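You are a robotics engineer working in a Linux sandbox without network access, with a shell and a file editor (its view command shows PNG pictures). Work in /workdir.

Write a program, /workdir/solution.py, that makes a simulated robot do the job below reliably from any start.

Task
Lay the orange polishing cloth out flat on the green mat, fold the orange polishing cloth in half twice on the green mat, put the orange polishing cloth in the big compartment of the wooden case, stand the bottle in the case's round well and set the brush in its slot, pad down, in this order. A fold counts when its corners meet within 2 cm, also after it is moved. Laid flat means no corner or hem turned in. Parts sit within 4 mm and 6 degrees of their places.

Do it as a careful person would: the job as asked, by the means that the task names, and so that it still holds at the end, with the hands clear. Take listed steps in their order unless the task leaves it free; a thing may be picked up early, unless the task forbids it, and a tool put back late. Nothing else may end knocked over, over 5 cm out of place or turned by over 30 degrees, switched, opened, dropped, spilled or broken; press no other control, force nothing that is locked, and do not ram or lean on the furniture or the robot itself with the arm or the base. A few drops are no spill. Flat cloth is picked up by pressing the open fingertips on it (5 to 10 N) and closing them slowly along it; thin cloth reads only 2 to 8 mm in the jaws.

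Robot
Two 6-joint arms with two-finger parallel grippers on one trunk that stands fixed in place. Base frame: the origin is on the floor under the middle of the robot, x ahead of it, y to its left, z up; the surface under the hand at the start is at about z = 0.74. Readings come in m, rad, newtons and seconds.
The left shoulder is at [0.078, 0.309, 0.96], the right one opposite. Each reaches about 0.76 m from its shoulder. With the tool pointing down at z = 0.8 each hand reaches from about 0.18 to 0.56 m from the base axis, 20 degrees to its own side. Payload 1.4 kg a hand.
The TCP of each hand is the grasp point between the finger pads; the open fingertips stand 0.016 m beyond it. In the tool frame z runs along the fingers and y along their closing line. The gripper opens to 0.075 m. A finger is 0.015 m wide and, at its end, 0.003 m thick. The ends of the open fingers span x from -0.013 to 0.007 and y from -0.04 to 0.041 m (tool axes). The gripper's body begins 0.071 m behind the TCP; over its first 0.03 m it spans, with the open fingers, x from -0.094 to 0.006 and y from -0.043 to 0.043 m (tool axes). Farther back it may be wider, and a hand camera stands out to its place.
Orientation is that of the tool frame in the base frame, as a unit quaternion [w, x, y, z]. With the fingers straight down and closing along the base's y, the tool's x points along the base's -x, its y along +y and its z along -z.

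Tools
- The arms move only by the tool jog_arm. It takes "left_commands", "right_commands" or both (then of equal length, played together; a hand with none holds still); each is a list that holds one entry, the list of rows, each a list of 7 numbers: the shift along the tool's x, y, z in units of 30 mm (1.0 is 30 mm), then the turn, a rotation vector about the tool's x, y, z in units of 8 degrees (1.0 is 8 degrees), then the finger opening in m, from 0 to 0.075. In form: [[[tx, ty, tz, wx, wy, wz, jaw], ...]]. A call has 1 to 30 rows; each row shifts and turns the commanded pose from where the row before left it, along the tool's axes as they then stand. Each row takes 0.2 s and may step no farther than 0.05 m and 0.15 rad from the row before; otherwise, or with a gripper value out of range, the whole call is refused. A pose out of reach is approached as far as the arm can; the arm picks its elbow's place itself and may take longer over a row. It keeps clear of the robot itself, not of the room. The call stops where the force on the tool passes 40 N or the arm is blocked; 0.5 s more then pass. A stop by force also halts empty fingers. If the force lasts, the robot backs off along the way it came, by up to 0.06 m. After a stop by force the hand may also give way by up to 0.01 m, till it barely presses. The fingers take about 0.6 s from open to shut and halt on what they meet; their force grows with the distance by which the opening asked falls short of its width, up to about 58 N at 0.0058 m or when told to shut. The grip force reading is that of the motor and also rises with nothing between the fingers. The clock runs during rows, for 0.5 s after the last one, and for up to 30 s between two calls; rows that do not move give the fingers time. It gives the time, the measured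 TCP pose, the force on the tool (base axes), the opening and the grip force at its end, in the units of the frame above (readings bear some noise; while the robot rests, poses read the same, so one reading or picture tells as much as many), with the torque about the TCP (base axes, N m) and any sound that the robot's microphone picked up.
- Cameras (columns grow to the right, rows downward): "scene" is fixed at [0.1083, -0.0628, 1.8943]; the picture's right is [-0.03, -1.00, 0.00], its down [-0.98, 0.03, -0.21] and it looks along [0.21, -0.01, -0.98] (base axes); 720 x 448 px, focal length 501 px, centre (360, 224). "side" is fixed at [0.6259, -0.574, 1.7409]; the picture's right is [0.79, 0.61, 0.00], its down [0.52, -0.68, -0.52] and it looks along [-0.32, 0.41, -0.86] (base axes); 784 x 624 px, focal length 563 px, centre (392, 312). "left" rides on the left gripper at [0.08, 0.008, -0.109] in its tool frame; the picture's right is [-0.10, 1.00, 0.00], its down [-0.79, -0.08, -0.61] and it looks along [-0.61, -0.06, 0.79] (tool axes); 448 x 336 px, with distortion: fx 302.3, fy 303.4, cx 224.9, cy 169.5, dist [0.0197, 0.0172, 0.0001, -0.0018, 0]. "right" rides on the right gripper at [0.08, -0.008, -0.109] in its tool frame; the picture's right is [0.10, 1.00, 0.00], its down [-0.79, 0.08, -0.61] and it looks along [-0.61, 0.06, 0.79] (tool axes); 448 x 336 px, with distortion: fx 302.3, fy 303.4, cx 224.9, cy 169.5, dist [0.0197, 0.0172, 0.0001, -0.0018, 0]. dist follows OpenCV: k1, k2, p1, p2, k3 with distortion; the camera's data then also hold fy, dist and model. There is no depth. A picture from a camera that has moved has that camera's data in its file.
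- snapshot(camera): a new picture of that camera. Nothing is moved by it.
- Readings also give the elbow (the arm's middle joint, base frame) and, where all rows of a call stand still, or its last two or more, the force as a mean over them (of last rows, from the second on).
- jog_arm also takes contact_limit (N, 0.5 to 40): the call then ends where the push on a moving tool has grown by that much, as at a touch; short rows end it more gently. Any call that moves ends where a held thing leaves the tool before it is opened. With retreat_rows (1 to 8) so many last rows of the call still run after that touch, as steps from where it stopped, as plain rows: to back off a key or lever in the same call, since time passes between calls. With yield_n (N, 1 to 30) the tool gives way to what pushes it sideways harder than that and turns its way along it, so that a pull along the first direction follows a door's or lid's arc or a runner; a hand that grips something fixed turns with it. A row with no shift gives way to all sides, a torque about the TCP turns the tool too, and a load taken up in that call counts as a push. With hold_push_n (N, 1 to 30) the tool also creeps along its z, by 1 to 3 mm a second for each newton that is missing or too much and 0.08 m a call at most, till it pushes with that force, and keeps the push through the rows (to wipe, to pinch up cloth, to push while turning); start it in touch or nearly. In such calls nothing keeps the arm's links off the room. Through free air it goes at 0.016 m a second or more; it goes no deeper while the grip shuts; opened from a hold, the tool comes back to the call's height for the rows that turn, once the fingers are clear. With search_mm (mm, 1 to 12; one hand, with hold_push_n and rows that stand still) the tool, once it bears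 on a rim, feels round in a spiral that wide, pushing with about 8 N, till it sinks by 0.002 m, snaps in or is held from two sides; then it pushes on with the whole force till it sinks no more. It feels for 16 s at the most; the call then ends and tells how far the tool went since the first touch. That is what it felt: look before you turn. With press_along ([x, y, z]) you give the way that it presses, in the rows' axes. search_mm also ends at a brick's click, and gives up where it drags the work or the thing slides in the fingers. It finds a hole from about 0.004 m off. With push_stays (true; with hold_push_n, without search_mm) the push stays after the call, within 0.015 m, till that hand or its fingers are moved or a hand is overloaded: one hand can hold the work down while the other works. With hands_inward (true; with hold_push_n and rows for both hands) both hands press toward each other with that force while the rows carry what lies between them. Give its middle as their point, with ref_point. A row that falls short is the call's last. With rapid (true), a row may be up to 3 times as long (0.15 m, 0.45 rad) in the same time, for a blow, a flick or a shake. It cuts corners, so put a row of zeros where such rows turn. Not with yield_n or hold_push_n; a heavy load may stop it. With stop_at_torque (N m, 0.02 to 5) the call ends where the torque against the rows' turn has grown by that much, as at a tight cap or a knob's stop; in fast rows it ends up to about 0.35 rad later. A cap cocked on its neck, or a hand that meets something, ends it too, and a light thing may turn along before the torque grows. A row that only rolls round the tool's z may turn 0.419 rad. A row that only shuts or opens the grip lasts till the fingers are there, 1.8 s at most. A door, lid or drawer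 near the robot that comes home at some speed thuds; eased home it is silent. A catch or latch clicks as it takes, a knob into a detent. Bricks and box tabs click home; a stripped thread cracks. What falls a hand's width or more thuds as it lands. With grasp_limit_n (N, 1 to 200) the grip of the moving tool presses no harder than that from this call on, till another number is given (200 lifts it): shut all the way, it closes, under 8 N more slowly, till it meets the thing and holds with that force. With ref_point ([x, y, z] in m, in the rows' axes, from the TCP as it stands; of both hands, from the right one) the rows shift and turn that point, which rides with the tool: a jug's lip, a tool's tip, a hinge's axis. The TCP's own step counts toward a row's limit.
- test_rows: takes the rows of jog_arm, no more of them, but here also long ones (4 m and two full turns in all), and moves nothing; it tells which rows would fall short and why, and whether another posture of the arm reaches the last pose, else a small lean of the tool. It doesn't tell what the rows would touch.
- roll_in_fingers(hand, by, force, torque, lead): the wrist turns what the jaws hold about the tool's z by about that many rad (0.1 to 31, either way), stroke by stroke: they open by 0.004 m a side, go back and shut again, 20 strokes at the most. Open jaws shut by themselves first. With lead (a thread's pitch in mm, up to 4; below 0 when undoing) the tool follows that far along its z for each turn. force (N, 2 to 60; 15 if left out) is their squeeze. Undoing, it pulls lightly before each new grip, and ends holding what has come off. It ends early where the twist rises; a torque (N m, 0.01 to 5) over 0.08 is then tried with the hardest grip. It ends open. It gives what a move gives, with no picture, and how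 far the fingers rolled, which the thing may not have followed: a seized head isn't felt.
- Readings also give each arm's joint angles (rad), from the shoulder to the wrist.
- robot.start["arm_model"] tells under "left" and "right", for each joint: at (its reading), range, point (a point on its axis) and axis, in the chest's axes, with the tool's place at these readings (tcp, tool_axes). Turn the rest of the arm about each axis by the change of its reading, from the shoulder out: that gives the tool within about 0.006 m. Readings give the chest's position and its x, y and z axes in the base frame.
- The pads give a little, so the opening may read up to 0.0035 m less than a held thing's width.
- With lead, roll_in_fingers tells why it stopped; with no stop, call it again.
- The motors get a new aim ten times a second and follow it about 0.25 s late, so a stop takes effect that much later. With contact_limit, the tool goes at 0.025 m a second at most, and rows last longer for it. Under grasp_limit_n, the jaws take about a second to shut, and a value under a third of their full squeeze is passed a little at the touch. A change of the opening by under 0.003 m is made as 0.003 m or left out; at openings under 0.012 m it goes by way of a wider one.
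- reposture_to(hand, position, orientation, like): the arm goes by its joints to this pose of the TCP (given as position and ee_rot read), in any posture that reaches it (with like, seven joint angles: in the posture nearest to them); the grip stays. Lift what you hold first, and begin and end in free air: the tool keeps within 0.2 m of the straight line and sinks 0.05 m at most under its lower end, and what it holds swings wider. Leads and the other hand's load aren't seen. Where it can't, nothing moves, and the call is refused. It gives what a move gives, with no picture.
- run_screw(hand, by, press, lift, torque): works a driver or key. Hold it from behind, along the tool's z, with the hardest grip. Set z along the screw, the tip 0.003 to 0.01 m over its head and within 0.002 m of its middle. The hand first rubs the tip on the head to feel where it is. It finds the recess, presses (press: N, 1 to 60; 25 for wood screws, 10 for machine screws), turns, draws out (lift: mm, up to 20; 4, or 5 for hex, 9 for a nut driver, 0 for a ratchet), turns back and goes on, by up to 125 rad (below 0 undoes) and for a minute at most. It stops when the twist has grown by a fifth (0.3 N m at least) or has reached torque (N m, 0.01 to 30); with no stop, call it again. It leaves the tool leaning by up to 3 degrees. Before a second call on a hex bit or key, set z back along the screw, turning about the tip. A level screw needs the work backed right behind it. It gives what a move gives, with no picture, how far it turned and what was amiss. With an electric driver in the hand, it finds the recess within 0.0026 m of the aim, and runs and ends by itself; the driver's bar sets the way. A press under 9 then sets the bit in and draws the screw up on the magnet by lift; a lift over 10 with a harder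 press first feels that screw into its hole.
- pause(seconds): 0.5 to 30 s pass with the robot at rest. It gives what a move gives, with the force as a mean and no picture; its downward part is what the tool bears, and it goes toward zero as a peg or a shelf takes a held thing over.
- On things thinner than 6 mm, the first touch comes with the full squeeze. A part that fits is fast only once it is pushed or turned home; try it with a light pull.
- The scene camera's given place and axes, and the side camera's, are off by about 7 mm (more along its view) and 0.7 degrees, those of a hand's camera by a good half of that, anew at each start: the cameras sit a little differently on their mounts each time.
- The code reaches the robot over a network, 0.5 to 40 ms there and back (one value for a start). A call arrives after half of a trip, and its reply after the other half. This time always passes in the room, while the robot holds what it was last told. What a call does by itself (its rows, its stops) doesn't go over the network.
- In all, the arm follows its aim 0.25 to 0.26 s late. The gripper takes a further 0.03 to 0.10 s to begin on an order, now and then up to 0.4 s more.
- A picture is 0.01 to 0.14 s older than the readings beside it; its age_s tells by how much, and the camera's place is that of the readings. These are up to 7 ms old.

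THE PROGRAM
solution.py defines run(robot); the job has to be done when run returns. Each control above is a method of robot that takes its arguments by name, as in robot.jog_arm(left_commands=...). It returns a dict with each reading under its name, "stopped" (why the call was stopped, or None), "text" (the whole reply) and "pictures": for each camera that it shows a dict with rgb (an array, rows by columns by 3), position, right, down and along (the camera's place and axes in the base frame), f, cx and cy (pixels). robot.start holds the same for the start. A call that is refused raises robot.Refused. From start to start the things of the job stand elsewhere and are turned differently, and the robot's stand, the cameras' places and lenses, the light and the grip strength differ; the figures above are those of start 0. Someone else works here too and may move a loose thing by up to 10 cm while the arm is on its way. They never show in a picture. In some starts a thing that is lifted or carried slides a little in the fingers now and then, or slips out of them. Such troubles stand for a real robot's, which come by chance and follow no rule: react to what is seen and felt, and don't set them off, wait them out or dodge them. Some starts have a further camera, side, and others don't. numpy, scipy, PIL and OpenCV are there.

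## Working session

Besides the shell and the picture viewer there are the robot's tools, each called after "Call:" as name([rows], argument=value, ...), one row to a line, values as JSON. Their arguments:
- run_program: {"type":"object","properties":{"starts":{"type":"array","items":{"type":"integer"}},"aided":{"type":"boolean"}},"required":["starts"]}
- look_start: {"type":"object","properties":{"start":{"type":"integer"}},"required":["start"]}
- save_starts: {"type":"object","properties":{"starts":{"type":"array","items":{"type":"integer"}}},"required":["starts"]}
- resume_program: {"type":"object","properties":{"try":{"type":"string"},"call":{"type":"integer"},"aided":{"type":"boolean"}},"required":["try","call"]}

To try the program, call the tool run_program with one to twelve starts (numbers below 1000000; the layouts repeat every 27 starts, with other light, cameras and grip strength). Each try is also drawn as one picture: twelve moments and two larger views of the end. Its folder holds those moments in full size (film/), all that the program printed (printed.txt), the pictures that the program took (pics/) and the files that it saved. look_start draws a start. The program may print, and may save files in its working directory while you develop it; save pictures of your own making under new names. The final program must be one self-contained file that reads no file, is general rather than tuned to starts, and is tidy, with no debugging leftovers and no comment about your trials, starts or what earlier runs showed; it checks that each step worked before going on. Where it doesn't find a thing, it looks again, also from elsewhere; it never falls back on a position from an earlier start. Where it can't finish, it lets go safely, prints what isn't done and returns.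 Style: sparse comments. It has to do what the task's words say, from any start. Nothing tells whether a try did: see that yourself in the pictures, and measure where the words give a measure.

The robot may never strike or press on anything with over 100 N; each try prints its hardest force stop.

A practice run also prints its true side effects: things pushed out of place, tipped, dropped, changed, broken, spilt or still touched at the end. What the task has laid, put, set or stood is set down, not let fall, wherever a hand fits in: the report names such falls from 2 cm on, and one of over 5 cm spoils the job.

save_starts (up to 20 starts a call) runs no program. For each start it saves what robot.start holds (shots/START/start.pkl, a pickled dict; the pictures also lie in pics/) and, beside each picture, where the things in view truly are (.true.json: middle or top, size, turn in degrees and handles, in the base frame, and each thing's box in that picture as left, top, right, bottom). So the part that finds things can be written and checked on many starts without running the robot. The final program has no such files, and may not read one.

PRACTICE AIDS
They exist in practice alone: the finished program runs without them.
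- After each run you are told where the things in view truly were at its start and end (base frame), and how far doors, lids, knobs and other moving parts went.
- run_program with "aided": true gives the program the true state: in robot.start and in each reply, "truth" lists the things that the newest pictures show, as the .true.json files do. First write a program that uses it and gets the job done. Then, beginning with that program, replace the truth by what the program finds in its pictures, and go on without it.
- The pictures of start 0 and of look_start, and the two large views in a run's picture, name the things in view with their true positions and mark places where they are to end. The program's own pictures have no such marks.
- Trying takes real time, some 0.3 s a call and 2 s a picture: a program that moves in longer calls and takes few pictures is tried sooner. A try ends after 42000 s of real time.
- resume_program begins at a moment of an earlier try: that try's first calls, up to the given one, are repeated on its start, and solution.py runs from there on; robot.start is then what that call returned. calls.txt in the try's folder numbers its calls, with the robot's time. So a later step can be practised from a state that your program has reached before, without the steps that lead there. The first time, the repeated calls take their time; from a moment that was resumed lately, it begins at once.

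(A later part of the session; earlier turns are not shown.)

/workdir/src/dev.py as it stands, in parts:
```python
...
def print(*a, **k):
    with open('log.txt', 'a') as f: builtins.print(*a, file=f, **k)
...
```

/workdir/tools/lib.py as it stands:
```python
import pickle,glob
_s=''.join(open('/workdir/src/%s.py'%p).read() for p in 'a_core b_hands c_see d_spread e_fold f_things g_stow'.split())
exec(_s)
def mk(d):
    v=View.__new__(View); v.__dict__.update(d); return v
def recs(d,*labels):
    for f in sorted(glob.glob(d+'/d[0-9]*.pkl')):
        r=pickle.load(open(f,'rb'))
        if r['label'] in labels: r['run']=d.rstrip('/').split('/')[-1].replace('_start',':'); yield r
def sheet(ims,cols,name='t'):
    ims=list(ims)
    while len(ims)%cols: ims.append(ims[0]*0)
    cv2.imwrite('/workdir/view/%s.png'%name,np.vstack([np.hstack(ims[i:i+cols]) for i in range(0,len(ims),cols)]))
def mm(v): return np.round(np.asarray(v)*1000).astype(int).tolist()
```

```bash
cd /workdir && for s in 27 34 48 47; do echo "=== $s"; grep -E '^V|tent|push|grip|lift|SQ|PACKED|setback|flat|Failed|bay|spread ' runs/166_start$s/log.txt | grep -v '^!' | cut -c1-150; done
```

```text
=== 27
  [156] tent l [107, 106] true [95, -100] [-3, -15] w 19
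  [157] tent r [107, 106] true [106, -104] [-16, -19] w 19
  setback the pinch missed the middle
  flat 10
  [175] tent l [107, 107] true [96, -100] [-3, -17] w 19
  [176] tent r [105, 107] true [105, -104] [-15, -19] w 19
V a misfit 5 [[-56,-130],[-62,-124],[-54,124],[-57,125]]
    [197] grip  [[2,13,-1,-15],[5,4,4,1]] top 27 w 19
  [199] tent r [118, 118] true [121, 108, -106, -128] [-57, -63, -68, -58] w 19
V b misfit 5 [[-61,-129],[-66,-121],[-59,124],[-59,127]]
    [213] push  [[-1,-1,-1,-2],[9,11,11,11]] top 19 w 456
    [220] grip  [[0,-1,-7,-8],[33,34,16,17]] top 40 w 77
  [222] tent r [113, 112] true [118, 117, -120, -127] [-49, -51, -32, -28] w 77
V c misfit 7 [[-54,-134],[-57,-127],[-65,123],[-65,118]]
    [242] lift  [[1,2,-2,-2],[24,23,10,8]] top 29 w 301
    [249] grip  [[11,15,-11,-10],[22,23,14,12]] top 33 w 99
  [251] tent r [112, 105] true [112, 108, -104, -118] [-50, -52, -45, -43] w 99
V d misfit 7 [[-52,-135],[-57,-124],[-67,125],[-68,116]]
    [268] grip  [[2,6,-10,-1],[9,9,12,9]] top 30 w 15
  [270] tent r [112, 115] true [118, 114, -109, -129] [-82, -81, -85, -80] w 15
V e misfit 9 [[-45,-138],[-52,-129],[-72,122],[-72,114]]
    [284] push  [[3,2,0,1],[11,12,11,8]] top 18 w 456
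    [288] push  [[4,4,-2,-1],[17,18,15,12]] top 23 w 462
    [295] grip  [[10,15,-9,-6],[16,18,14,11]] top 28 w 105
  [297] tent r [113, 108] true [115, 110, -103, -121] [-51, -54, -48, -43] w 105
V g misfit 9 [[-45,-139],[-51,-128],[-72,123],[-72,111]]
    [314] grip  [[3,8,-11,1],[8,8,11,7]] top 27 w 15
  [316] tent r [111, 116] true [115, 115, -113, -129] [-70, -66, -72, -67] w 15
V h misfit 7 [[-45,-137],[-50,-130],[-74,121],[-75,114]]
    [330] push  [[-1,4,-4,0],[5,6,9,7]] top 14 w 459
    [337] grip  [[-2,9,-17,-1],[6,5,9,9]] top 26 w 15
  [339] tent r [117, 117] true [118, 109, -109, -128] [-64, -64, -69, -65] w 15
V b misfit 6 [[-49,-133],[-52,-126],[-74,116],[-73,121]]
    [353] push  [[1,1,0,0],[9,9,12,14]] top 18 w 465
    [360] grip  [[12,16,-12,-14],[7,10,16,17]] top 36 w 87
  [362] tent r [106, 105] true [112, 111, -98, -114] [-51, -53, -61, -59] w 84
[375 611s] SQUARE open 0.33 top 32 [[-15,-10,1],[-57,8,1],[-148,11,2],[-147,20,3]] w [248, 251]
SQ 135/135
  setback pack the left hand did not get under all layers
   spread 137/137 extents [171, 173] yaw -0.52
   bay 137/137 64 [149, 73] [94, 270]
[391 631s] PACKED False 137/137 open 0.34 top 31 [[-14,-13,1],[-59,7,1],[-148,9,2],[-147,19,3]] w [750, 251]
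=== 34
  [127] tent l [106, 107] true [107, -106] [-21, -19] w 19
  [128] tent r [103, 106] true [105, -104] [-15, -19] w 19
  setback the pinch missed the middle
  flat 11
  [146] tent l [105, 107] true [107, -106] [-19, -18] w 19
  [147] tent r [104, 107] true [105, -105] [-14, -18] w 19
V g misfit 6 [[-61,-124],[-55,-128],[-58,129],[-62,128]]
    [168] grip  [[4,0,-5,-3],[24,26,16,19]] top 36 w 29
  [170] tent r [109, 116] true [120, 119, -119, -126] [-57, -57, -53, -45] w 29
V h misfit 6 [[-65,-125],[-60,-130],[-60,128],[-62,131]]
    [184] push  [[3,2,0,-1],[7,7,16,19]] top 17 w 458
    [191] grip  [[10,-5,-12,-25],[57,50,20,24]] top 39 w 19
  [193] tent r [104, 119] true [116, 105, -112, -132] [-49, -48, -15, -17] w 19
V a misfit 9 [[-62,-125],[-42,-135],[-60,130],[-61,121]]
    [210] grip  [[2,2,-12,-8],[13,24,9,9]] top 30 w 19
  [212] tent r [110, 120] true [113, 109, -118, -130] [-52, -52, -47, -18] w 19
V b misfit 8 [[-60,-129],[-32,-131],[-69,125],[-67,121]]
    [226] push  [[-2,1,1,0],[12,12,11,8]] top 17 w 461
    [233] grip  [[5,3,-19,-20],[11,13,0,-3]] top 30 w 19
  [235] tent r [107, 115] true [103, 98, -116, -123] [-63, -65, -54, -25] w 19
V c misfit 11 [[-47,-133],[-14,-141],[-81,116],[-79,107]]
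    [255] lift  [[12,7,4,5],[8,9,18,14]] top 23 w 301
    [262] grip  [[63,22,-10,-2],[-32,-11,44,24]] top 40 w 22
  [264] tent r [103, 107] true [105, 104, -48, -106] [-38, -21, -87, -45] w 22
V d misfit 12 [[-70,-118],[-32,-139],[-55,134],[-67,114]]
    [281] grip  [[-1,9,-13,-15],[17,18,6,5]] top 30 w 19
  [283] tent r [108, 115] true [120, 98, -114, -126] [-70, -83, -76, -38] w 19
V e misfit 12 [[-56,-127],[-18,-140],[-76,105],[-73,127]]
    [297] push  [[3,6,3,1],[9,9,10,15]] top 21 w 461
    [301] push  [[8,12,-2,-5],[14,14,15,22]] top 29 w 458
    [308] grip  [[30,35,-16,-28],[17,2,13,19]] top 47 w 26
  [310] tent r [93, 91] true [99, 89, -85, -95] [-46, -55, -52, -29] w 26
V b misfit 11 [[-53,-128],[-15,-141],[-74,126],[-77,108]]
    [324] push  [[3,5,0,0],[5,6,14,11]] top 19 w 461
    [331] grip  [[14,18,-11,-10],[7,1,15,12]] top 36 w 67
  [333] tent r [109, 108] true [116, 100, -100, -114] [-47, -54, -60, -29] w 67
[345 604s] SQUARE open 0.29 top 28 [[-13,3,6],[-57,-3,1],[-46,3,1],[-56,10,1]] w [250, 250]
SQ 44/45
   bay 36/36 14 [152, 137] [78, 70]
[365 639s] PACKED False 36/36 open 0.29 top 33 [[41,401,11],[12,420,11],[13,417,12],[11,420,14]] w [749, 250]
=== 48
  [127] tent l [108, 107] true [103, -105] [-5, -28] w 19
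  [128] tent r [105, 105] true [105, -106] [-18, -20] w 19
  setback the pinch missed the middle
  flat 8
  [146] tent l [108, 105] true [101, -106] [-15, -17] w 19
  [147] tent r [106, 106] true [105, -108] [-18, -18] w 19
V a misfit 8 [[-41,-135],[-55,-125],[-67,125],[-61,120]]
    [168] grip  [[4,1,-8,-8],[29,30,18,15]] top 43 w 22
  [170] tent r [110, 112] true [118, 113, -117, -126] [-46, -43, -34, -21] w 22
V b misfit 11 [[-44,-138],[-56,-129],[-68,125],[-65,116]]
    [184] push  [[1,3,-2,0],[8,11,7,5]] top 18 w 456
    [191] grip  [[0,12,-13,0],[10,12,11,11]] top 31 w 15
  [193] tent r [114, 117] true [117, 114, -113, -134] [-55, -59, -53, -44] w 15
V c misfit 9 [[-51,-136],[-59,-127],[-68,126],[-65,117]]
    [213] lift  [[0,0,-1,0],[18,21,4,3]] top 21 w 301
    [220] grip  [[14,15,-13,-11],[19,24,6,5]] top 34 w 105
  [222] tent r [114, 102] true [114, 106, -106, -116] [-65, -63, -46, -42] w 105
V d misfit 7 [[-48,-137],[-51,-130],[-76,120],[-74,113]]
    [239] grip  [[-1,2,-4,-3],[20,21,14,13]] top 26 w 15
  [241] tent r [110, 113] true [118, 114, -124, -134] [-81, -80, -72, -70] w 15
V e misfit 7 [[-48,-137],[-51,-129],[-77,123],[-73,115]]
    [255] push  [[1,1,0,0],[11,10,11,9]] top 15 w 459
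    [259] push  [[5,5,1,1],[25,24,24,21]] top 26 w 465
    [266] grip  [[15,24,-19,-7],[30,31,35,34]] top 47 w 28
  [268] tent r [100, 102] true [106, 102, -99, -116] [-33, -35, -36, -34] w 28
V g misfit 6 [[-54,-132],[-57,-126],[-70,128],[-68,122]]
    [285] grip  [[1,9,-11,0],[10,11,7,6]] top 26 w 15
  [287] tent r [114, 113] true [120, 112, -111, -126] [-74, -80, -70, -68] w 15
V h misfit 6 [[-51,-132],[-52,-129],[-71,122],[-74,123]]
    [301] push  [[2,3,1,-1],[8,9,6,8]] top 18 w 459
    [308] grip  [[0,11,0,-11],[8,7,7,6]] top 23 w 15
  [310] tent r [118, 117] true [125, 114, -108, -125] [-65, -69, -67, -65] w 15
V b misfit 6 [[-48,-131],[-49,-133],[-73,121],[-72,123]]
    [324] push  [[3,3,-2,-2],[10,12,11,11]] top 21 w 462
    [331] grip  [[10,19,-29,-15],[25,30,5,14]] top 43 w 22
  [333] tent r [105, 100] true [108, 92, -107, -113] [-55, -67, -37, -42] w 22
[345 572s] SQUARE open 0.29 top 23 [[-36,-71,4],[-66,-58,1],[-68,-66,1],[-70,-67,8]] w [245, 251]
SQ 34/34
  setback pack the cloth is out of reach
   spread 34/34 extents [137, 145] yaw 0.50
[353 576s] PACKED False 34/34 open 0.29 top 23 [[-36,-71,4],[-66,-58,1],[-68,-66,1],[-70,-67,8]] w [747, 251]
=== 47
  [160] tent l [104, 106] true [102, -103] [-16, -18] w 18
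  [161] tent r [107, 104] true [105, -104] [-18, -21] w 18
  setback the pinch missed the middle
  flat 6
  [179] tent l [103, 105] true [102, -102] [-15, -18] w 18
  [180] tent r [106, 105] true [104, -105] [-20, -22] w 18
V d misfit 6 [[-55,-129],[-58,-126],[-57,126],[-51,126]]
    [201] grip  [[1,5,-9,0],[10,12,11,11]] top 25 w 18
  [203] tent r [114, 113] true [124, 115, -117, -125] [-66, -73, -75, -73] w 18
V e misfit 6 [[-60,-129],[-60,-129],[-63,124],[-57,126]]
    [217] push  [[2,3,-2,-1],[11,12,14,12]] top 18 w 458
    [221] push  [[5,6,-5,-4],[25,27,28,27]] top 34 w 462
    [228] grip  [[13,15,-19,-13],[43,46,32,34]] top 52 w 24
  [230] tent r [100, 98] true [111, 103, -108, -110] [-25, -33, -21, -23] w 24
V g misfit 6 [[-49,-131],[-47,-136],[-70,121],[-74,114]]
    [247] grip  [[3,10,-2,-12],[6,7,5,1]] top 25 w 18
  [249] tent r [116, 112] true [125, 109, -117, -120] [-68, -78, -74, -76] w 18
V h misfit 6 [[-53,-132],[-50,-133],[-75,116],[-70,121]]
    [263] push  [[4,2,-3,-3],[12,13,10,8]] top 17 w 458
    [270] grip  [[1,9,-12,-3],[14,12,8,9]] top 24 w 18
  [272] tent r [118, 115] true [124, 105, -114, -125] [-62, -72, -65, -65] w 18
V a misfit 6 [[-50,-131],[-49,-134],[-75,116],[-69,122]]
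    [290] grip  [[19,18,-7,-11],[-2,1,24,23]] top 29 w 21
  [292] tent r [109, 106] true [115, 113, -97, -103] [-40, -45, -72, -69] w 21
V b misfit 7 [[-66,-121],[-65,-123],[-58,128],[-52,132]]
    [307] push  [[1,2,-9,-9],[9,11,8,7]] top 19 w 465
    [314] grip  [[16,16,-65,-38],[4,6,-28,-16]] top 53 w 21
  [316] tent r [107, 106] true [86, 51, -99, -101] [-76, -92, -65, -62] w 21
V c misfit 8 [[-50,-127],[-43,-138],[-76,109],[-62,124]]
    [336] lift  [[9,14,-4,-4],[18,19,14,16]] top 31 w 301
    [343] grip  [[24,33,-19,-24],[9,8,17,23]] top 47 w 24
  [345] tent r [95, 93] true [99, 91, -90, -93] [-30, -51, -56, -50] w 24
V b misfit 8 [[-48,-128],[-44,-136],[-77,115],[-57,127]]
    [359] push  [[2,2,-2,-3],[13,15,12,11]] top 20 w 458
    [366] grip  [[5,9,-15,-18],[13,14,11,8]] top 26 w 24
  [368] tent r [107, 107] true [112, 105, -110, -114] [-40, -58, -57, -53] w 24
[380 599s] SQUARE open 0.27 top 37 [[-46,-121,2],[-47,-122,1],[-40,-126,1],[-62,-114,3]] w [245, 252]
SQ 25/25
   bay 59/63 23 [158, 152] [97, 79]
[400 628s] PACKED False 59/63 open 0.29 top 33 [[26,417,11],[24,417,12],[43,366,33],[18,419,10]] w [749, 252]
```

```bash
cd /workdir && for s in 43 28 30 2 14 4 9 12; do echo "=== $s"; grep -E '^V|tent|SQ|PACKED|setback|Failed' runs/166_start$s/log.txt | grep -v '^!' | sed -e 's/  */ /g' -e 's/, /,/g' | awk '/^V/{printf "\n%s %s m%s %s",$1,$2,$4,(n++==0?$5:"");next}{printf " | %s",$0} END{print ""}' | cut -c1-420; done
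```

```text
=== 43
 |  [197] tent l [107,105] true [105,-102] [-19,-13] w 18 |  [198] tent r [105,106] true [105,-104] [-19,-24] w 18 |  setback the pinch missed the middle |  [216] tent l [107,105] true [104,-102] [-19,-11] w 18 |  [217] tent r [105,106] true [104,-105] [-18,-22] w 18
V a m6 [[-58,-127],[-55,-129],[-54,127],[-57,119]] |  [240] tent r [110,112] true [115,107,-116,-120] [-44,-47,-50,-47] w 32
V b m6  |  [263] tent r [106,102] true [108,101,-93,-111] [-57,-57,-63,-54] w 32
V c m7  |  [292] tent r [93,94] true [97,93,-101,-109] [-50,-47,-44,-39] w 25
V d m5  |  [311] tent r [112,115] true [120,117,-123,-128] [-73,-71,-73,-72] w 22
V e m6  |  [338] tent r [89,96] true [87,84,-103,-110] [-54,-53,-41,-40] w 25
V g m6  |  [357] tent r [112,115] true [120,110,-113,-124] [-68,-66,-72,-71] w 18
V h m7  |  [380] tent r [117,116] true [125,107,-110,-125] [-53,-56,-68,-63] w 18
V b m7  |  [403] tent r [106,110] true [107,103,-110,-113] [-57,-57,-56,-59] w 22 | [415 683s] SQUARE open 0.26 top 16 [[-48,-32,6],[-44,-29,16],[-41,-34,1],[-48,-34,3]] w [245,245] | SQ 7/16 | [435 713s] PACKED True 17/17 open 0.26 top 28 [[20,416,11],[21,408,10],[22,418,12],[14,423,11]] w [745,245]
=== 28
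 | EXC <run_path>.Failed: dev limit [('main',2196),('spread',1307),('open_out',1236),('lay_away',1157),('sweep',1140),('carry',761),('move',555),('send',528)]
=== 30
 | EXC <run_path>.Failed: dev limit [('main',2196),('spread',1326),('relay',1286),('take',1088),('pinch',808),('move',555),('send',528)]
=== 2
 |  [213] tent l [111,108] true [102,-107] [-15,-17] w 19 |  [214] tent r [108,105] true [105,-103] [-20,-17] w 19 |  setback the pinch missed the middle |  [232] tent l [110,108] true [102,-105] [-16,-20] w 19 |  [233] tent r [108,105] true [104,-102] [-22,-19] w 17
V a m5 [[-57,-126],[-62,-126],[-60,128],[-54,127]] |  [256] tent r [119,117] true [126,112,-109,-125] [-55,-68,-65,-57] w 17
V b m6  |  [279] tent r [99,102] true [113,106,-112,-113] [-38,-45,-32,-33] w 29
V c m6  |  [308] tent r [93,93] true [102,101,-102,-103] [-43,-46,-48,-50] w 26
V d m5  |  [327] tent r [103,108] true [100,97,-105,-107] [-95,-95,-87,-86] w 22
V e m5  |  [354] tent r [99,95] true [111,107,-104,-105] [-41,-37,-44,-47] w 24
V g m6  |  [373] tent r [117,113] true [127,119,-113,-122] [-71,-70,-73,-75] w 17
V h m4  |  [396] tent r [122,104] true [113,62,-94,-115] [-76,-100,-67,-60] w 19
V b m12  |  [419] tent r [97,103] true [101,95,-94,-107] [-21,-55,-54,-55] w 24 | [432 687s] SQUARE open 0.28 top 22 [[-34,-123,2],[-23,-120,2],[-41,-127,1],[-68,-103,1]] w [247,250] | SQ 48/48 |  setback pack the left hand did not get under all layers |  spread 50/50 extents [130,141] yaw -0.87 |  setback pack the left hand did not get under all layers |  spread 50/50 extents [134,139] yaw 0.70 |  setback pack the l
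=== 14
 |  [127] tent l [105,104] true [103,-104] [-13,-17] w 19 |  [128] tent r [108,104] true [105,-105] [-16,-19] w 19 |  setback the pinch missed the middle |  [146] tent l [106,103] true [103,-103] [-13,-18] w 19 |  [147] tent r [108,104] true [105,-105] [-18,-22] w 19
V d m5 [[-58,-128],[-62,-126],[-53,126],[-59,126]] |  [170] tent r [113,115] true [123,116,-116,-128] [-76,-77,-81,-77] w 19
V e m6  |  [197] tent r [103,105] true [107,88,-96,-114] [-54,-60,-53,-54] w 22
V g m6  |  [216] tent r [113,109] true [123,122,-122,-123] [-55,-55,-61,-61] w 33
V h m12  |  [239] tent r [98,95] true [111,102,-111,-112] [-38,-47,-43,-41] w 26
V a m12  |  [258] tent r [120,117] true [126,103,-109,-123] [-55,-70,-64,-59] w 19
V b m7  |  [282] tent r [110,101] true [115,113,-112,-116] [-48,-54,-35,-37] w 33
V c m8  |  [311] tent r [93,91] true [96,94,-102,-103] [-50,-53,-47,-50] w 26
V b m9  |  [334] tent r [109,107] true [107,106,-110,-111] [-61,-63,-61,-60] w 22 | [347 599s] SQUARE open 0.26 top 27 [[-48,-79,3],[-51,-74,1],[-51,-76,1],[-53,-75,2]] w [248,252] | SQ 7/7 |  spread 27/29 extents [114,13] yaw -0.04 | [367 628s] PACKED False 27/29 open 0.27 top 39 [[32,412,11],[9,427,19],[13,426,15],[23,417,13]] w [751,252]
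=== 4
 |  [207] tent l [112,107] true [103,-107] [-12,-17] w 18 |  [208] tent r [108,105] true [105,-98] [-17,-18] w 18 |  setback the pinch missed the middle |  [226] tent l [112,107] true [104,-106] [-12,-21] w 18 |  [227] tent r [109,106] true [105,-99] [-14,-21] w 18
V b m6 [[-56,-121],[-64,-122],[-48,129],[-56,130]] |  [254] tent r [116,114] true [118,109,-110,-116] [-53,-64,-53,-49] w 18
V c m6  |  [283] tent r [109,96] true [105,78,-91,-99] [-57,-80,-50,-44] w 26
V d m7  |  [302] tent r [108,109] true [116,110,-107,-112] [-62,-88,-76,-78] w 26
V e m9  |  [329] tent r [103,101] true [107,96,-94,-101] [-6,-42,-40,-41] w 23
V g m11  |  [348] tent r [119,114] true [133,117,-110,-112] [-47,-79,-68,-67] w 18
V h m9  |  [371] tent r [102,110] true [104,72,-81,-82] [-50,-86,-77,-76] w 21
V a m13  |  [390] tent r [122,110] true [125,104,-101,-106] [-22,-63,-53,-52] w 18
V b m12  |  [413] tent r [103,111] true [109,103,-100,-110] [-7,-49,-56,-53] w 23 | [425 726s] SQUARE open 0.28 top 31 [[-35,-2,7],[-74,23,2],[-30,5,4],[-33,-1,7]] w [250,250] | SQ 47/47 | [445 755s] PACKED True 57/57 open 0.28 top 34 [[31,405,14],[-21,428,11],[16,420,12],[12,426,11]] w [749,250]
=== 9
 | EXC <run_path>.Failed: dev limit [('main',2196),('spread',1309),('put_down',1114),('release',1103)]
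=== 12
 |  [127] tent l [106,106] true [102,-105] [-12,-20] w 18 |  [128] tent r [105,103] true [104,-103] [-17,-22] w 18 |  setback the pinch missed the middle |  [146] tent l [105,106] true [103,-105] [-11,-22] w 18 |  [147] tent r [106,104] true [106,-103] [-13,-21] w 18
V d m6 [[-53,-132],[-62,-122],[-59,121],[-63,130]] |  [170] tent r [109,117] true [121,118,-115,-131] [-78,-78,-77,-69] w 18
V e m6  |  [197] tent r [103,102] true [103,91,-94,-111] [-52,-60,-52,-45] w 27
V g m6  |  [216] tent r [107,108] true [112,110,-116,-117] [-76,-71,-67,-62] w 21
V h m6  |  [239] tent r [107,104] true [111,110,-104,-117] [-64,-61,-51,-55] w 24
V a m6  |  [258] tent r [117,119] true [120,109,-109,-126] [-61,-69,-63,-61] w 18
V b m6  |  [281] tent r [105,103] true [78,69,-88,-105] [-89,-93,-71,-70] w 21
V c m5  |  [310] tent r [112,105] true [120,117,-103,-116] [-47,-47,-47,-48] w 84
V b m5  |  [333] tent r [110,103] true [91,88,-90,-107] [-80,-82,-68,-68] w 24 | [346 561s] SQUARE open 0.26 top 24 [[-27,-126,9],[-23,-114,1],[-25,-128,2],[-33,-123,2]] w [249,252] | SQ 14/15 |  spread 22/22 extents [112,33] yaw -0.01 | [366 590s] PACKED True 22/22 open 0.27 top 35 [[12,421,11],[0,426,13],[22,426,11],[7,422,11]] w [750,252]
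```

```bash
cd /workdir && cat src/dev.py && cat tools/fp.py && ls runs/166_start14 runs/166_start14/film | head -40; ls -d runs/128*
```

```text
# ---- DEV
import pickle, base64, time as _time
np.set_printoptions(precision=3, suppress=True, linewidth=170)
import builtins
def print(*a, **k):
    with open('log.txt', 'a') as f: builtins.print(*a, file=f, **k)
LIMIT = 600
class Spy:
    def __init__(s, robot):
        s.r = robot; s.start = robot.start; s.Refused = robot.Refused; s.truth = {}; s.n = 0; s.t = 0
        s.note(robot.start)
    def note(s, r):
        for x in r.get('truth', []): s.truth[x['name']] = x
        s.t = r.get('time', s.t)
    def __getattr__(s, k):
        def f(**kw):
            if s.t > LIMIT: raise Failed('dev limit')
            r = getattr(s.r, k)(**kw); s.n += 1; s.note(r)
            if k == 'jog_arm':
                for l in r['text'].split('\n'):
                    if 'out of reach' in l: print('   !', s.n, l[:170])
                if r['stopped'] and 'contact_limit' not in kw: print('   ! stopped', s.n, r['stopped'][11:90], [f.name for f in __import__('traceback').extract_stack()][-5:-2], r['left_wrist_force'], r['right_wrist_force'], r['left_position'], r['right_position'])
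            return r
        return f
def tru(rig, P):
    P = np.array(P, float); m = np.array(rig.robot.truth['green mat']['top'])
    P[..., :2] = (P[..., :2] - m[:2]) @ rig.mat.R[:2, :2].T + rig.mat.centre
    return P
def own(rig): return tru(rig, rig.robot.truth['orange polishing cloth']['own_corners'])
def mm(v): return np.round(np.asarray(v) * 1000).astype(int).tolist()
_states = {}
def checkpoint(rig, **extra):
    _states[rig.robot.n] = dict(mat=(rig.mat.centre, rig.mat.yaw), fixed=rig.fixed, wood=rig.wood, obstacles=rig.obstacles, case=rig.case and (rig.case.p, rig.case.R), extra=extra, truth=dict(rig.robot.truth),
        arms=[(a.error, a.command, a.jaw, a.holding, a.body) for a in rig.arms])
    pickle.dump(_states, open('state.pkl', 'wb'))
def say(rig, what, look=False, **extra):
    if look: keep(rig, what, rig.overview()[::-1])
    checkpoint(rig, **extra)
    t = rig.robot.truth.get('orange polishing cloth')
    if t is None or what in ('over', 'stowed', 'cal'): print('[%d %.0fs] %s' % (rig.robot.n, rig.robot.t, what)); return
    print('[%d %.0fs] %s open %.2f top %d' % (rig.robot.n, rig.robot.t, what, t['lies_open'], 1000 * (t['top_z'] - TABLE)),
          str(mm(own(rig) - at(rig.mat.centre))).replace(' ', ''), 'w', mm([a.width * 10 for a in rig.arms]))
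    if t['top_z'] < 0.7: raise Failed('fell')
def begin(robot):
    rig = Rig(Spy(robot))
    if RESUME:
        now = np.r_[rig.left.reading[0], rig.right.reading[0]]
        def off(z):
            a, b = z[1]['truth'].get('orange polishing cloth'), rig.robot.truth.get('orange polishing cloth')
            return norm(np.r_[z[1]['arms'][0][1][0], z[1]['arms'][1][1][0]] - now) + (norm(np.array(a['own_corners']) - b['own_corners']) if b else 0)
        n, s = min(pickle.loads(base64.b64decode(RESUME)), key=off)
        if 'orange polishing cloth' not in rig.robot.truth:
            rig.robot.snapshot(camera='scene'); n, s = min(pickle.loads(base64.b64decode(RESUME)), key=off); n += 1
        rig.mat = Mat(*s['mat']); rig.fixed = s['fixed']; rig.robot.n = n
        rig.robot.truth = {**s['truth'], **rig.robot.truth}
        for a, z in zip(rig.arms, s['arms']): a.error, a.command, a.jaw, a.holding, a.body = z
        for a in rig.arms: a.error = np.r_[a.error, 0, 0, 0][:20]
        rig.wood, rig.obstacles = s['wood'], s['obstacles']
        rig.extra = s['extra']; rig.edge = -0.185
        if s.get('case'): rig.case = Case(*s['case'])
        if not any(a.holding for a in rig.arms) and all(tip(a)[2] > 0.15 for a in rig.arms):
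            for a in rig.arms: a.astray = True
            rig.park()
    else:
        rig.calibrate(); say(rig, 'cal')
    return rig
real_run = run
def spreadof(rig):
    c = own(rig); return '%d/%d' % (mm(np.linalg.norm(c[:, None, :2] - c[:, :2], axis=2).max()), mm(np.linalg.norm(c[:, None] - c, axis=2).max()))
def run(robot):
    try: main(robot)
    except Exception:
        import traceback; print('EXC', traceback.format_exc().strip().split('\n')[-1], [(f.name, f.lineno) for f in traceback.extract_tb(__import__('sys').exc_info()[2])][1:-2])
_data = []; _moved = []
def keep(rig, label, views, **extra):
    t = rig.robot.truth.get('orange polishing cloth')
    _data.append(dict(label=label, n=rig.robot.n, views=[dict(v.__dict__) for v in views], mat=(rig.mat.centre, rig.mat.yaw), own=own(rig) if t else None,
                      truth=dict(rig.robot.truth), tips=[tip(a) if a.holding else None for a in rig.arms], **extra))
    pickle.dump(_data[-1], open('d%03d.pkl' % len(_data), 'wb'))
def tell(rig, what, thing, view=None):
    name = {'Bottle': 'cleaner bottle', 'Brush': 'record brush', 'Case': 'wooden case'}[type(thing).__name__]
    t = rig.robot.truth.get(name)
    if view is not None: keep(rig, what, [view], thing=(type(thing).__name__, thing.p, thing.R))
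    if t is None: print('  [%d] %s %s' % (rig.robot.n, what, name), mm(thing.p), 's%.2f' % thing.score); return
    c = thing.p + thing.R[:, 2] * {'Bottle': 0.049, 'Brush': 0.015, 'Case': 0.018}[type(thing).__name__]
    T = tru(rig, t['centre'])
    cs = rig.robot.truth.get('wooden case')
    print('  [%d] %-9s %-6s err %s s%.2f tilt %.1f/%s yaw %.1f/%s' % (rig.robot.n, what, name.split()[-1], np.round((c - T) * 1000, 1), thing.score, np.degrees(np.arccos(min(1, thing.R[2, 2]))), t['tilt'],
          np.degrees(heading(thing.R[:, 0]) - rig.mat.yaw), t['yaw'] + 90), 'in case', mm(np.array(t['centre']) - [*cs['centre'][:2], TABLE]) if cs else '')
def shot(rig, arm, label): keep(rig, label, [rig.look(arm)])
def all3(rig, label, third='side'):
    for cam in (rig.left, rig.right, third if third in rig.fixed else 'scene'): shot(rig, cam, label)
def closeups(rig, what):
    rig.park(); views = rig.overview()[::-1]
    c = at(tru(rig, rig.robot.truth['orange polishing cloth']['centre']))
    keep(rig, what, views + [inspect(rig, rig.left, c, 0.17)])
    rig.park(); say(rig, what)
import sys; sys.path.insert(0,'/workdir/tools')
from lib import *
import os
# fp.py labels cols W run:lo:hi ... : hand pictures and plan views with the true corners
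labs,cols,W=sys.argv[1].split(','),int(sys.argv[2]),int(sys.argv[3]); Hh=W*3//4; ims=[]
C=[(255,0,0),(255,255,255),(0,0,0),(255,0,255)]
for a in sys.argv[4:]:
    d,*rg=a.split(':'); lo,hi=map(int,rg) if rg else (0,9999)
    for dd in sorted(glob.glob('/workdir/runs/%s'%d)):
      for r in recs(dd,*labs):
        if not lo<=r['n']<=hi: continue
        vs=[mk(v) for v in r['views']]
        if vs[0].rgb.shape[0]==336:
            im=cv2.resize(vs[0].rgb,(W,Hh),interpolation=cv2.INTER_AREA if W<448 else cv2.INTER_CUBIC); P=vs[0].project(r['own'])*W/448
        else:
            c=np.array(r['truth']['orange polishing cloth']['centre']); v=min(vs,key=lambda v:norm(c-v.pos)/v.K[0,0])
            k=W/(float(os.environ.get('S',0.3))*v.K[0,0]/norm(c-v.pos)); u=v.project(c[None])[0]
            M=np.array([[k,0,W/2-k*u[0]],[0,k,Hh/2-k*u[1]]]); im=cv2.warpAffine(v.rgb,M,(W,Hh),flags=cv2.INTER_CUBIC); P=v.project(r['own'])@M[:,:2].T+M[:,2]
        im=im[...,::-1].copy()
        for p,c in zip(P,C): cv2.circle(im,tuple(int(x) for x in np.clip(p,-999,999)),2,c,-1)
        cv2.putText(im,'%s %d'%(r['run'],r['n']),(3,12),0,0.4,(255,255,255),1); ims.append(im)
      while len(ims)%int(os.environ.get('G',cols)): ims.append(ims[0]*0)
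sheet(ims,cols)
runs/166_start14:
calls.txt
d001.pkl
d002.pkl
d003.pkl
d004.pkl
d005.pkl
d006.pkl
d007.pkl
d008.pkl
d009.pkl
d010.pkl
d011.pkl
d012.pkl
d013.pkl
d014.pkl
d015.pkl
d016.pkl
d017.pkl
d018.pkl
d019.pkl
d020.pkl
d021.pkl
d022.pkl
d023.pkl
d024.pkl
d025.pkl
d026.pkl
d027.pkl
d028.pkl
d029.pkl
d030.pkl
d031.pkl
d032.pkl
d033.pkl
d034.pkl
d035.pkl
d036.pkl
d037.pkl
d038.pkl
runs/128_start0
runs/128_start1
runs/128_start10
runs/128_start20
runs/128_start21
runs/128_start3
runs/128_start5
runs/128_start8
```

```bash
cd /workdir && S=0.3 python3 tools/fp.py f,h,bay,survey 6 300 166_start14:337:367 166_start12:336:366 166_start43:405:435 166_start47:370:400; python3 -c "
from PIL import Image; print(Image.open('view/t.png').size)"
```

```text
(1800, 1800)
```

View /workdir/view/t.png

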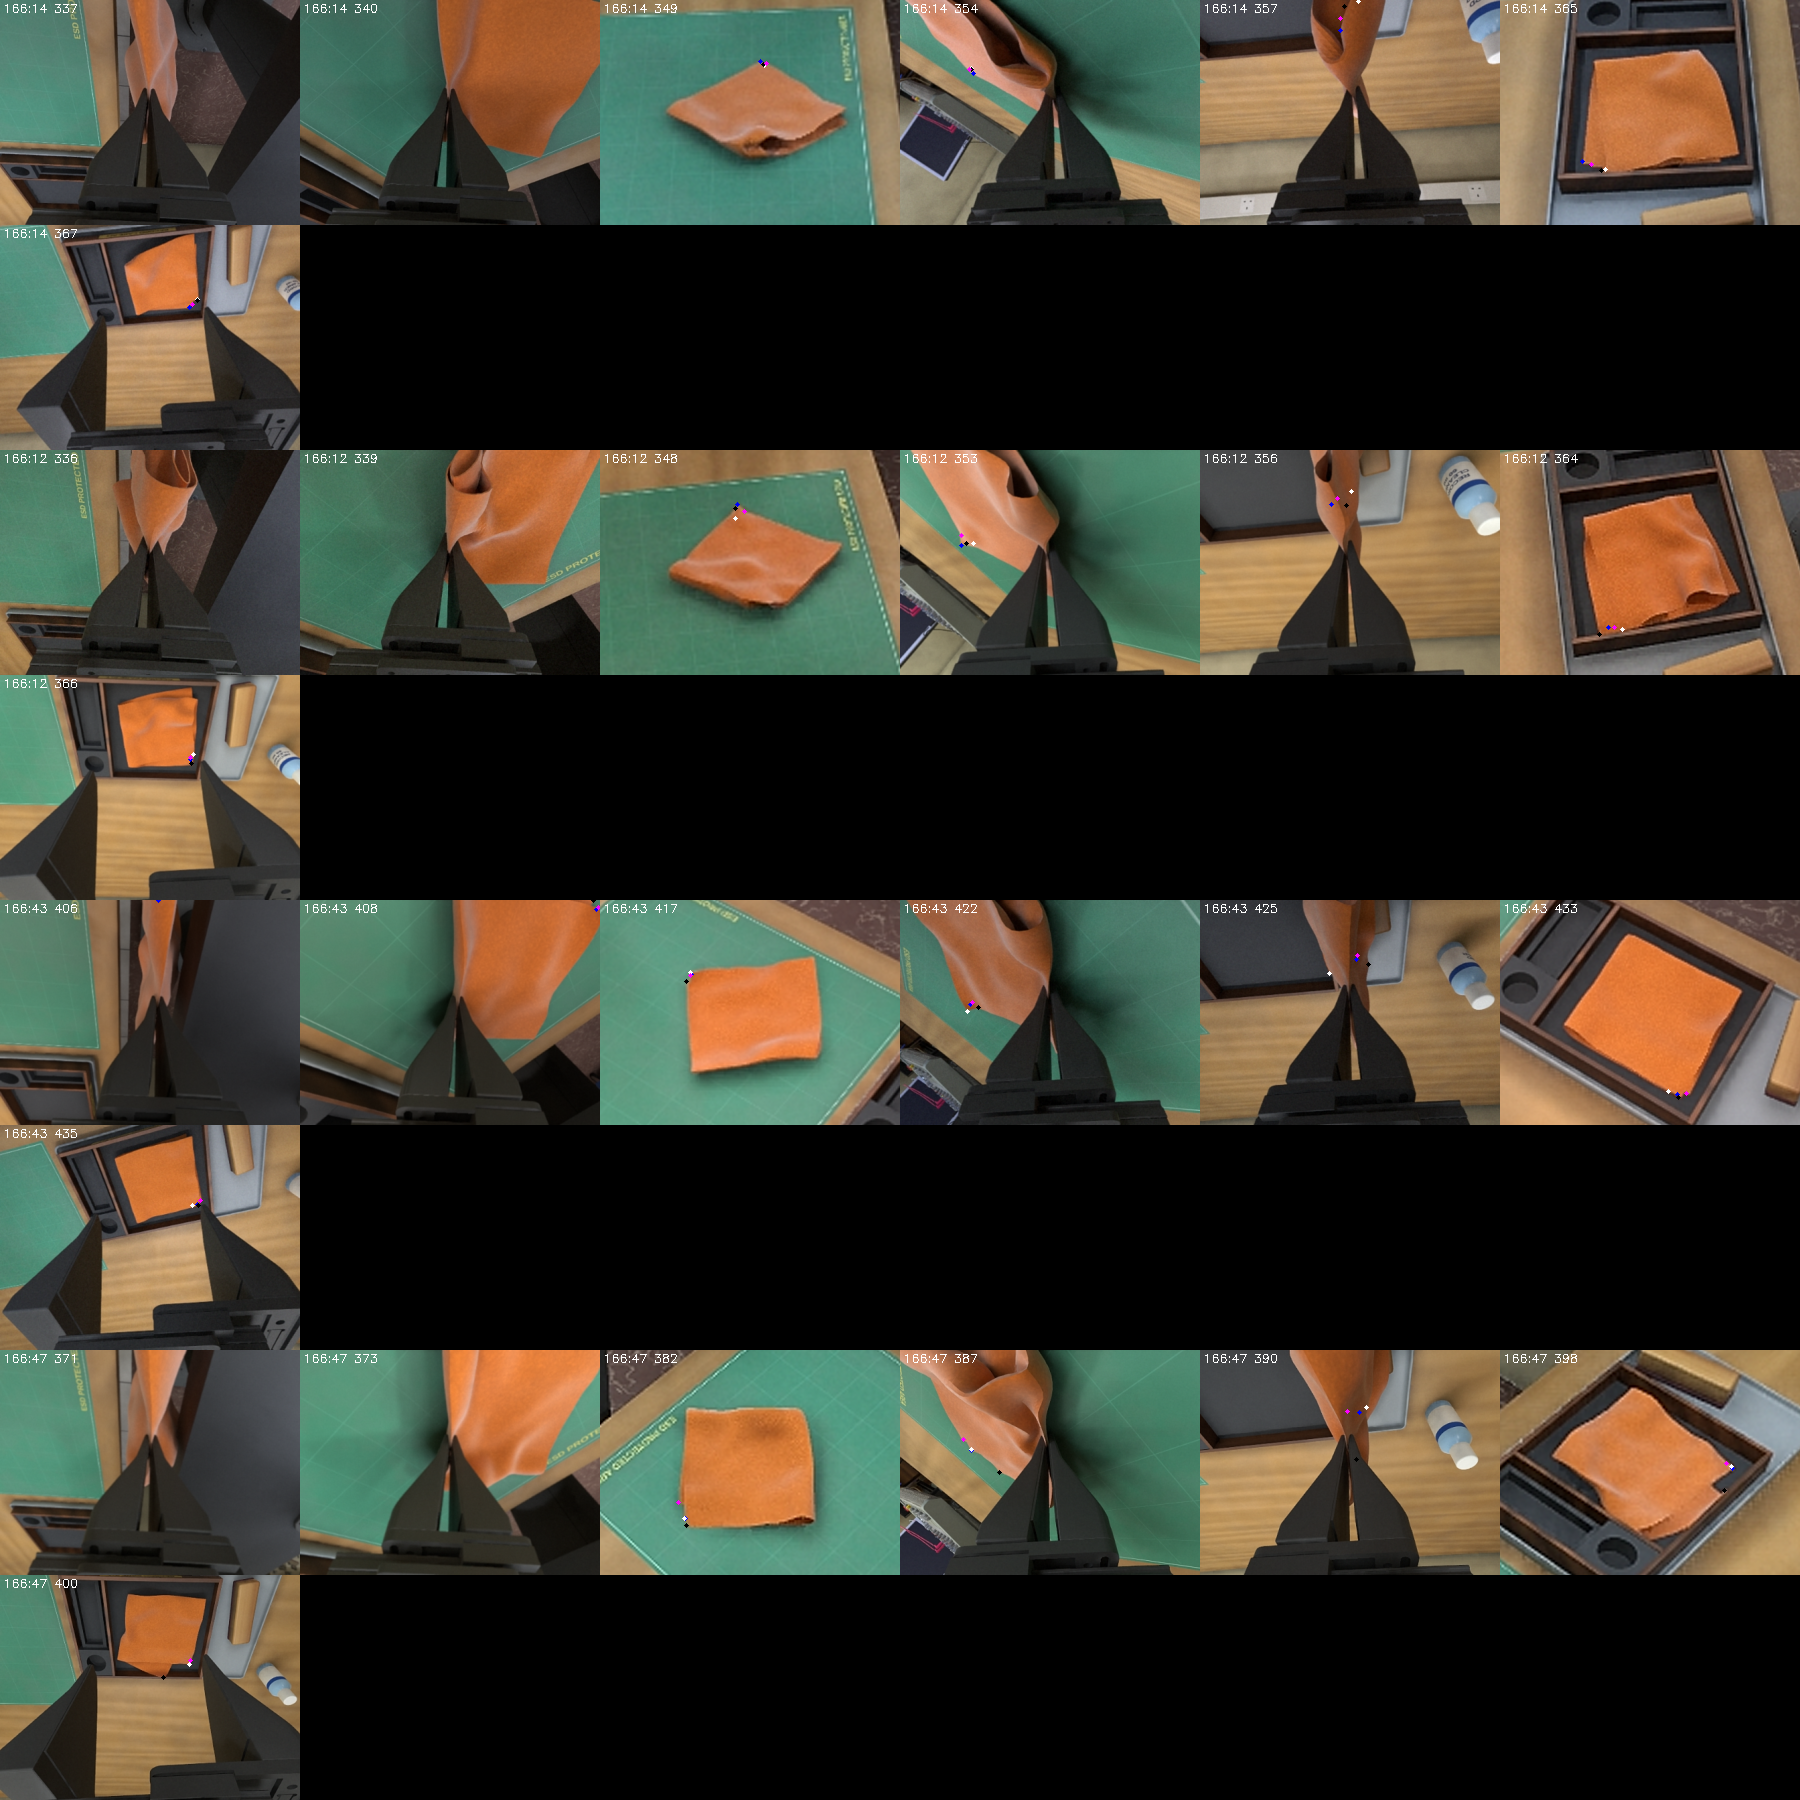

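```bash
cd /workdir && grep -n "^def " src_bak_128/e_fold.py; sed -n '/^def scoop/,/^def pack/p' src_bak_128/e_fold.py | grep -v '# DEV' | head -110; for d in runs/128_*; do echo == $d; grep -v '^ *!' $d/log.txt | tail -9 | cut -c1-130; done | head -70
```

```text
12:def unmoved(view, shape):
23:def pinch_middle(rig, places, gap, ease):
29:def fold_once(rig, shape):
70:def rim(shape, centre, outward):
78:def raise_ridge(rig, hem, crease, yaw):
107:def fold_twice(rig, shape):
131:def lead(rig, origin, tail, tilt, path, speed=0.1, rest=0):
141:def lay_square(rig, tilt, extra):
155:def take_crease(rig, shape):
187:def tidy(rig, shape):
191:def pack(rig, shape):
203:def on_case(rig):
211:def is_packed(rig):
217:def fetch(rig):
244:def advance(rig, step, shape, size):
263:def fold_and_pack(rig):
== runs/128_start0
[546 970s] over1 open 0.67 top 11 [[-84,-158,2],[-17,73,11],[-190,159,-59],[-158,-52,1]] w [251, 247]
[553 988s] free area 0.98 stray 39 open 0.94 top 16 [[124,-82,4],[103,161,11],[-142,160,8],[-62,-25,3]] w [0, 0]
[553 988s] relay open 0.94 top 16 [[124,-82,4],[103,161,11],[-142,160,8],[-62,-25,3]] w [0, 0]
   take left [-143, 153] c2 miss 6 body 0.4 tilt 0.65 gap 46 w 23
   take right [-60, -87] c3 miss 61 body 2.4 tilt 0.30 gap 46 w 19
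[562 1012s]   hang 0.227 of 0.236 open 0.18 top 256 [[146,-133,100],[118,90,47],[99,163,246],[100,-36,190]] w [23, 19]
[568 1016s]   lying 178 open 0.72 top 51 [[-69,-148,5],[-17,88,11],[-200,162,44],[-210,-34,-17]] w [23, 19]
[575 1024s] over1 open 0.39 top -706 [[-162,-191,-729],[-149,14,-728],[-237,110,-739],[-156,-62,-727]] w [255, 251]
Not put away: the cloth, the bottle and the brush (fell).
== runs/128_start1
  [275] coarse    bottle err [-13.5 -23.   32. ] s0.55 tilt 0.0/90 yaw 0.4/196.0 in case [62, 251, 17]
  [277] close     bottle err [-5.5 -1.  32. ] s0.41 tilt 0.0/90 yaw 1.8/196.0 in case [62, 251, 17]
      band [-0.528 -0.882 -0.905] 0.41 0.18
      band [-0.544 -0.774 -0.738] 0.43 0.23
  [277] coarse    bottle err [ 17.5 -15.5  32. ] s0.47 tilt 0.0/90 yaw 0.4/196.0 in case [62, 251, 17]
  [279] close     bottle err [ 14.6 -26.2  32. ] s0.23 tilt 0.0/90 yaw 0.2/196.0 in case [62, 251, 17]
      band [-0.045 -0.186 -0.163] 0.23 0.05
      band [-0.051 -0.183 -0.156] 0.31 0.07
Not put away: the bottle and the brush (the bottle is not to be seen).
== runs/128_start10
   take left [-74, 54] c1 miss 14 body 0.8 tilt 0.45 gap 46 w 19
[582 1052s]   hang 0.193 of 0.207 open 0.20 top 254 [[70,-72,180],[124,130,198],[140,111,44],[129,-66,153]] w [19, 23]
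[588 1056s]   lying 180 open 0.69 top 41 [[-251,-70,-9],[-181,128,2],[-12,154,8],[-80,-64,1]] w [19, 23]
[595 1065s] over1 open 0.59 top 12 [[-181,-52,-120],[-178,161,-86],[-26,154,9],[-82,-71,1]] w [247, 251]
[602 1082s] free area 1.02 stray 13 open 0.97 top 11 [[-120,-104,1],[-138,140,1],[117,163,5],[114,-70,1]] w [0, 0]
[602 1082s]   stretch misfit 9 moves 23 open 0.97 top 11 [[-120,-104,1],[-138,140,1],[117,163,5],[114,-70,1]] w [0, 0]
[609 1094s]   stretch misfit 7 moves 15 open 0.99 top 11 [[-123,-95,1],[-133,154,1],[122,164,5],[113,-70,1]] w [0, 0]
Not put away: the cloth, the bottle and the brush (dev limit).
EXC <run_path>.Failed: dev limit [('main', 2078), ('run', 1978), ('put_down', 1041), ('release', 1029), ('let_go', 769), ('unclasp
== runs/128_start20
   take right [-15, -112] c0 miss 3 body -0.8 tilt 0.20 gap 46 w 25
[599 1046s]   hang 0.237 of 0.238 open 0.19 top 242 [[104,-133,222],[88,83,121],[134,160,123],[116,-52,72]] w [19, 25]
[605 1051s]   lying 109 open 0.61 top 35 [[-209,-133,8],[-129,88,1],[-98,173,1],[-49,-54,1]] w [19, 25]
[607 1057s]   hang 0.242 of 0.251 open 0.24 top 241 [[-153,-137,220],[-166,81,127],[-138,162,123],[-113,-49,74]] w [19, 25]
[615 1068s] free area 0.51 stray 27 open 0.52 top 31 [[75,-142,14],[-11,89,17],[14,172,11],[-27,-34,9]] w [251, 254]
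   take right [14, 168] c2 miss 4 body -2.7 tilt 0.65 gap 42 w 22
[628 1098s] trail right far 0.242 open 0.29 top 45 [[-82,-68,16],[3,-138,1],[64,-283,12],[-17,-65,30]] w [251, 22]
Not put away: the cloth, the bottle and the brush (dev limit).
EXC <run_path>.Failed: dev limit [('main', 2078), ('run', 1978), ('put_down', 1039), ('carry', 698), ('move', 526)]
== runs/128_start21
   unmoved 533
  setback fold_once the cloth has been moved
[612 1080s] fold_once [9, 68, 68] open 0.99 top 17 [[115,158,5],[-136,159,9],[-126,-84,17],[113,-94,1]] w [248, 252]
   spread 355/355 extents [256, 262] yaw 0.00
Spreading the cloth anew: the first fold is askew
[621 1087s] free area 1.03 stray 9 open 0.99 top 17 [[115,158,5],[-136,159,9],[-126,-84,17],[113,-94,1]] w [244, 252]
[621 1087s]   stretch misfit 5 moves 15 open 0.99 top 17 [[115,158,5],[-136,159,9],[-126,-84,17],[113,-94,1]] w [244, 252]
Not put away: the cloth, the bottle and the brush (dev limit).
EXC <run_path>.Failed: dev limit [('main', 2078), ('run', 1978), ('put_down', 1041), ('release', 1029), ('let_go', 769), ('unclasp
== runs/128_start3
  [282] case      case   err [-0.4 -0.2  0. ] s0.55 tilt 0.0/0 yaw -0.7/-1.0 in case [0, 0, 18]
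      off [-0.4 -0.5  0. ]
[282 531s] stowed
      band [-0.764 -1.086 -1.737] 0.64 0.51
  [284] end       bottle err [-0.9  0.8  0. ] s0.64 tilt 0.0/0 yaw -24.9/199.0 in case [53, -85, 59]
  [284] case      case   err [-0.4  1.4  0. ] s0.43 tilt 0.0/0 yaw -1.0/-1.0 in case [0, 0, 18]
      off [-1.5  0.9  0. ]
   bay 28/29 6 [133, 138] [71, 77]
The cloth, the bottle and the brush are in the case.
== runs/128_start5
[604 1046s]   hang 0.233 of 0.238 open 0.13 top 237 [[118,93,207],[109,-162,211],[107,-161,24],[134,70,29]] w [21, 21]
[610 1050s]   lying 288 open 0.82 top 32 [[-193,94,0],[-204,-160,5],[9,-159,1],[-8,71,18]] w [21, 21]
[617 1059s] over1 open 0.77 top 18 [[-188,93,-61],[-195,-158,-60],[4,-158,1],[-14,72,18]] w [251, 251]
[624 1072s] free area 1.04 stray 19 open 1.00 top 17 [[-129,106,3],[-136,-145,11],[115,-155,1],[104,77,17]] w [0, 0]
[624 1072s]   stretch misfit 9 moves 16 open 1.00 top 17 [[-129,106,3],[-136,-145,11],[115,-155,1],[104,77,17]] w [0, 0]
[631 1084s]   stretch misfit 10 moves 22 open 0.99 top 17 [[-131,101,3],[-125,-151,10],[126,-142,1],[102,89,17]] w [0, 0]
[638 1096s]   stretch misfit 13 moves 19 open 0.98 top 18 [[-130,100,3],[-128,-152,9],[121,-155,1],[104,76,18]] w [0, 0]
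Not put away: the cloth, the bottle and the brush (dev limit).
EXC <run_path>.Failed: dev limit [('main', 2078), ('run', 1978), ('put_down', 1041), ('release', 1029), ('let_go', 769), ('unclasp
```

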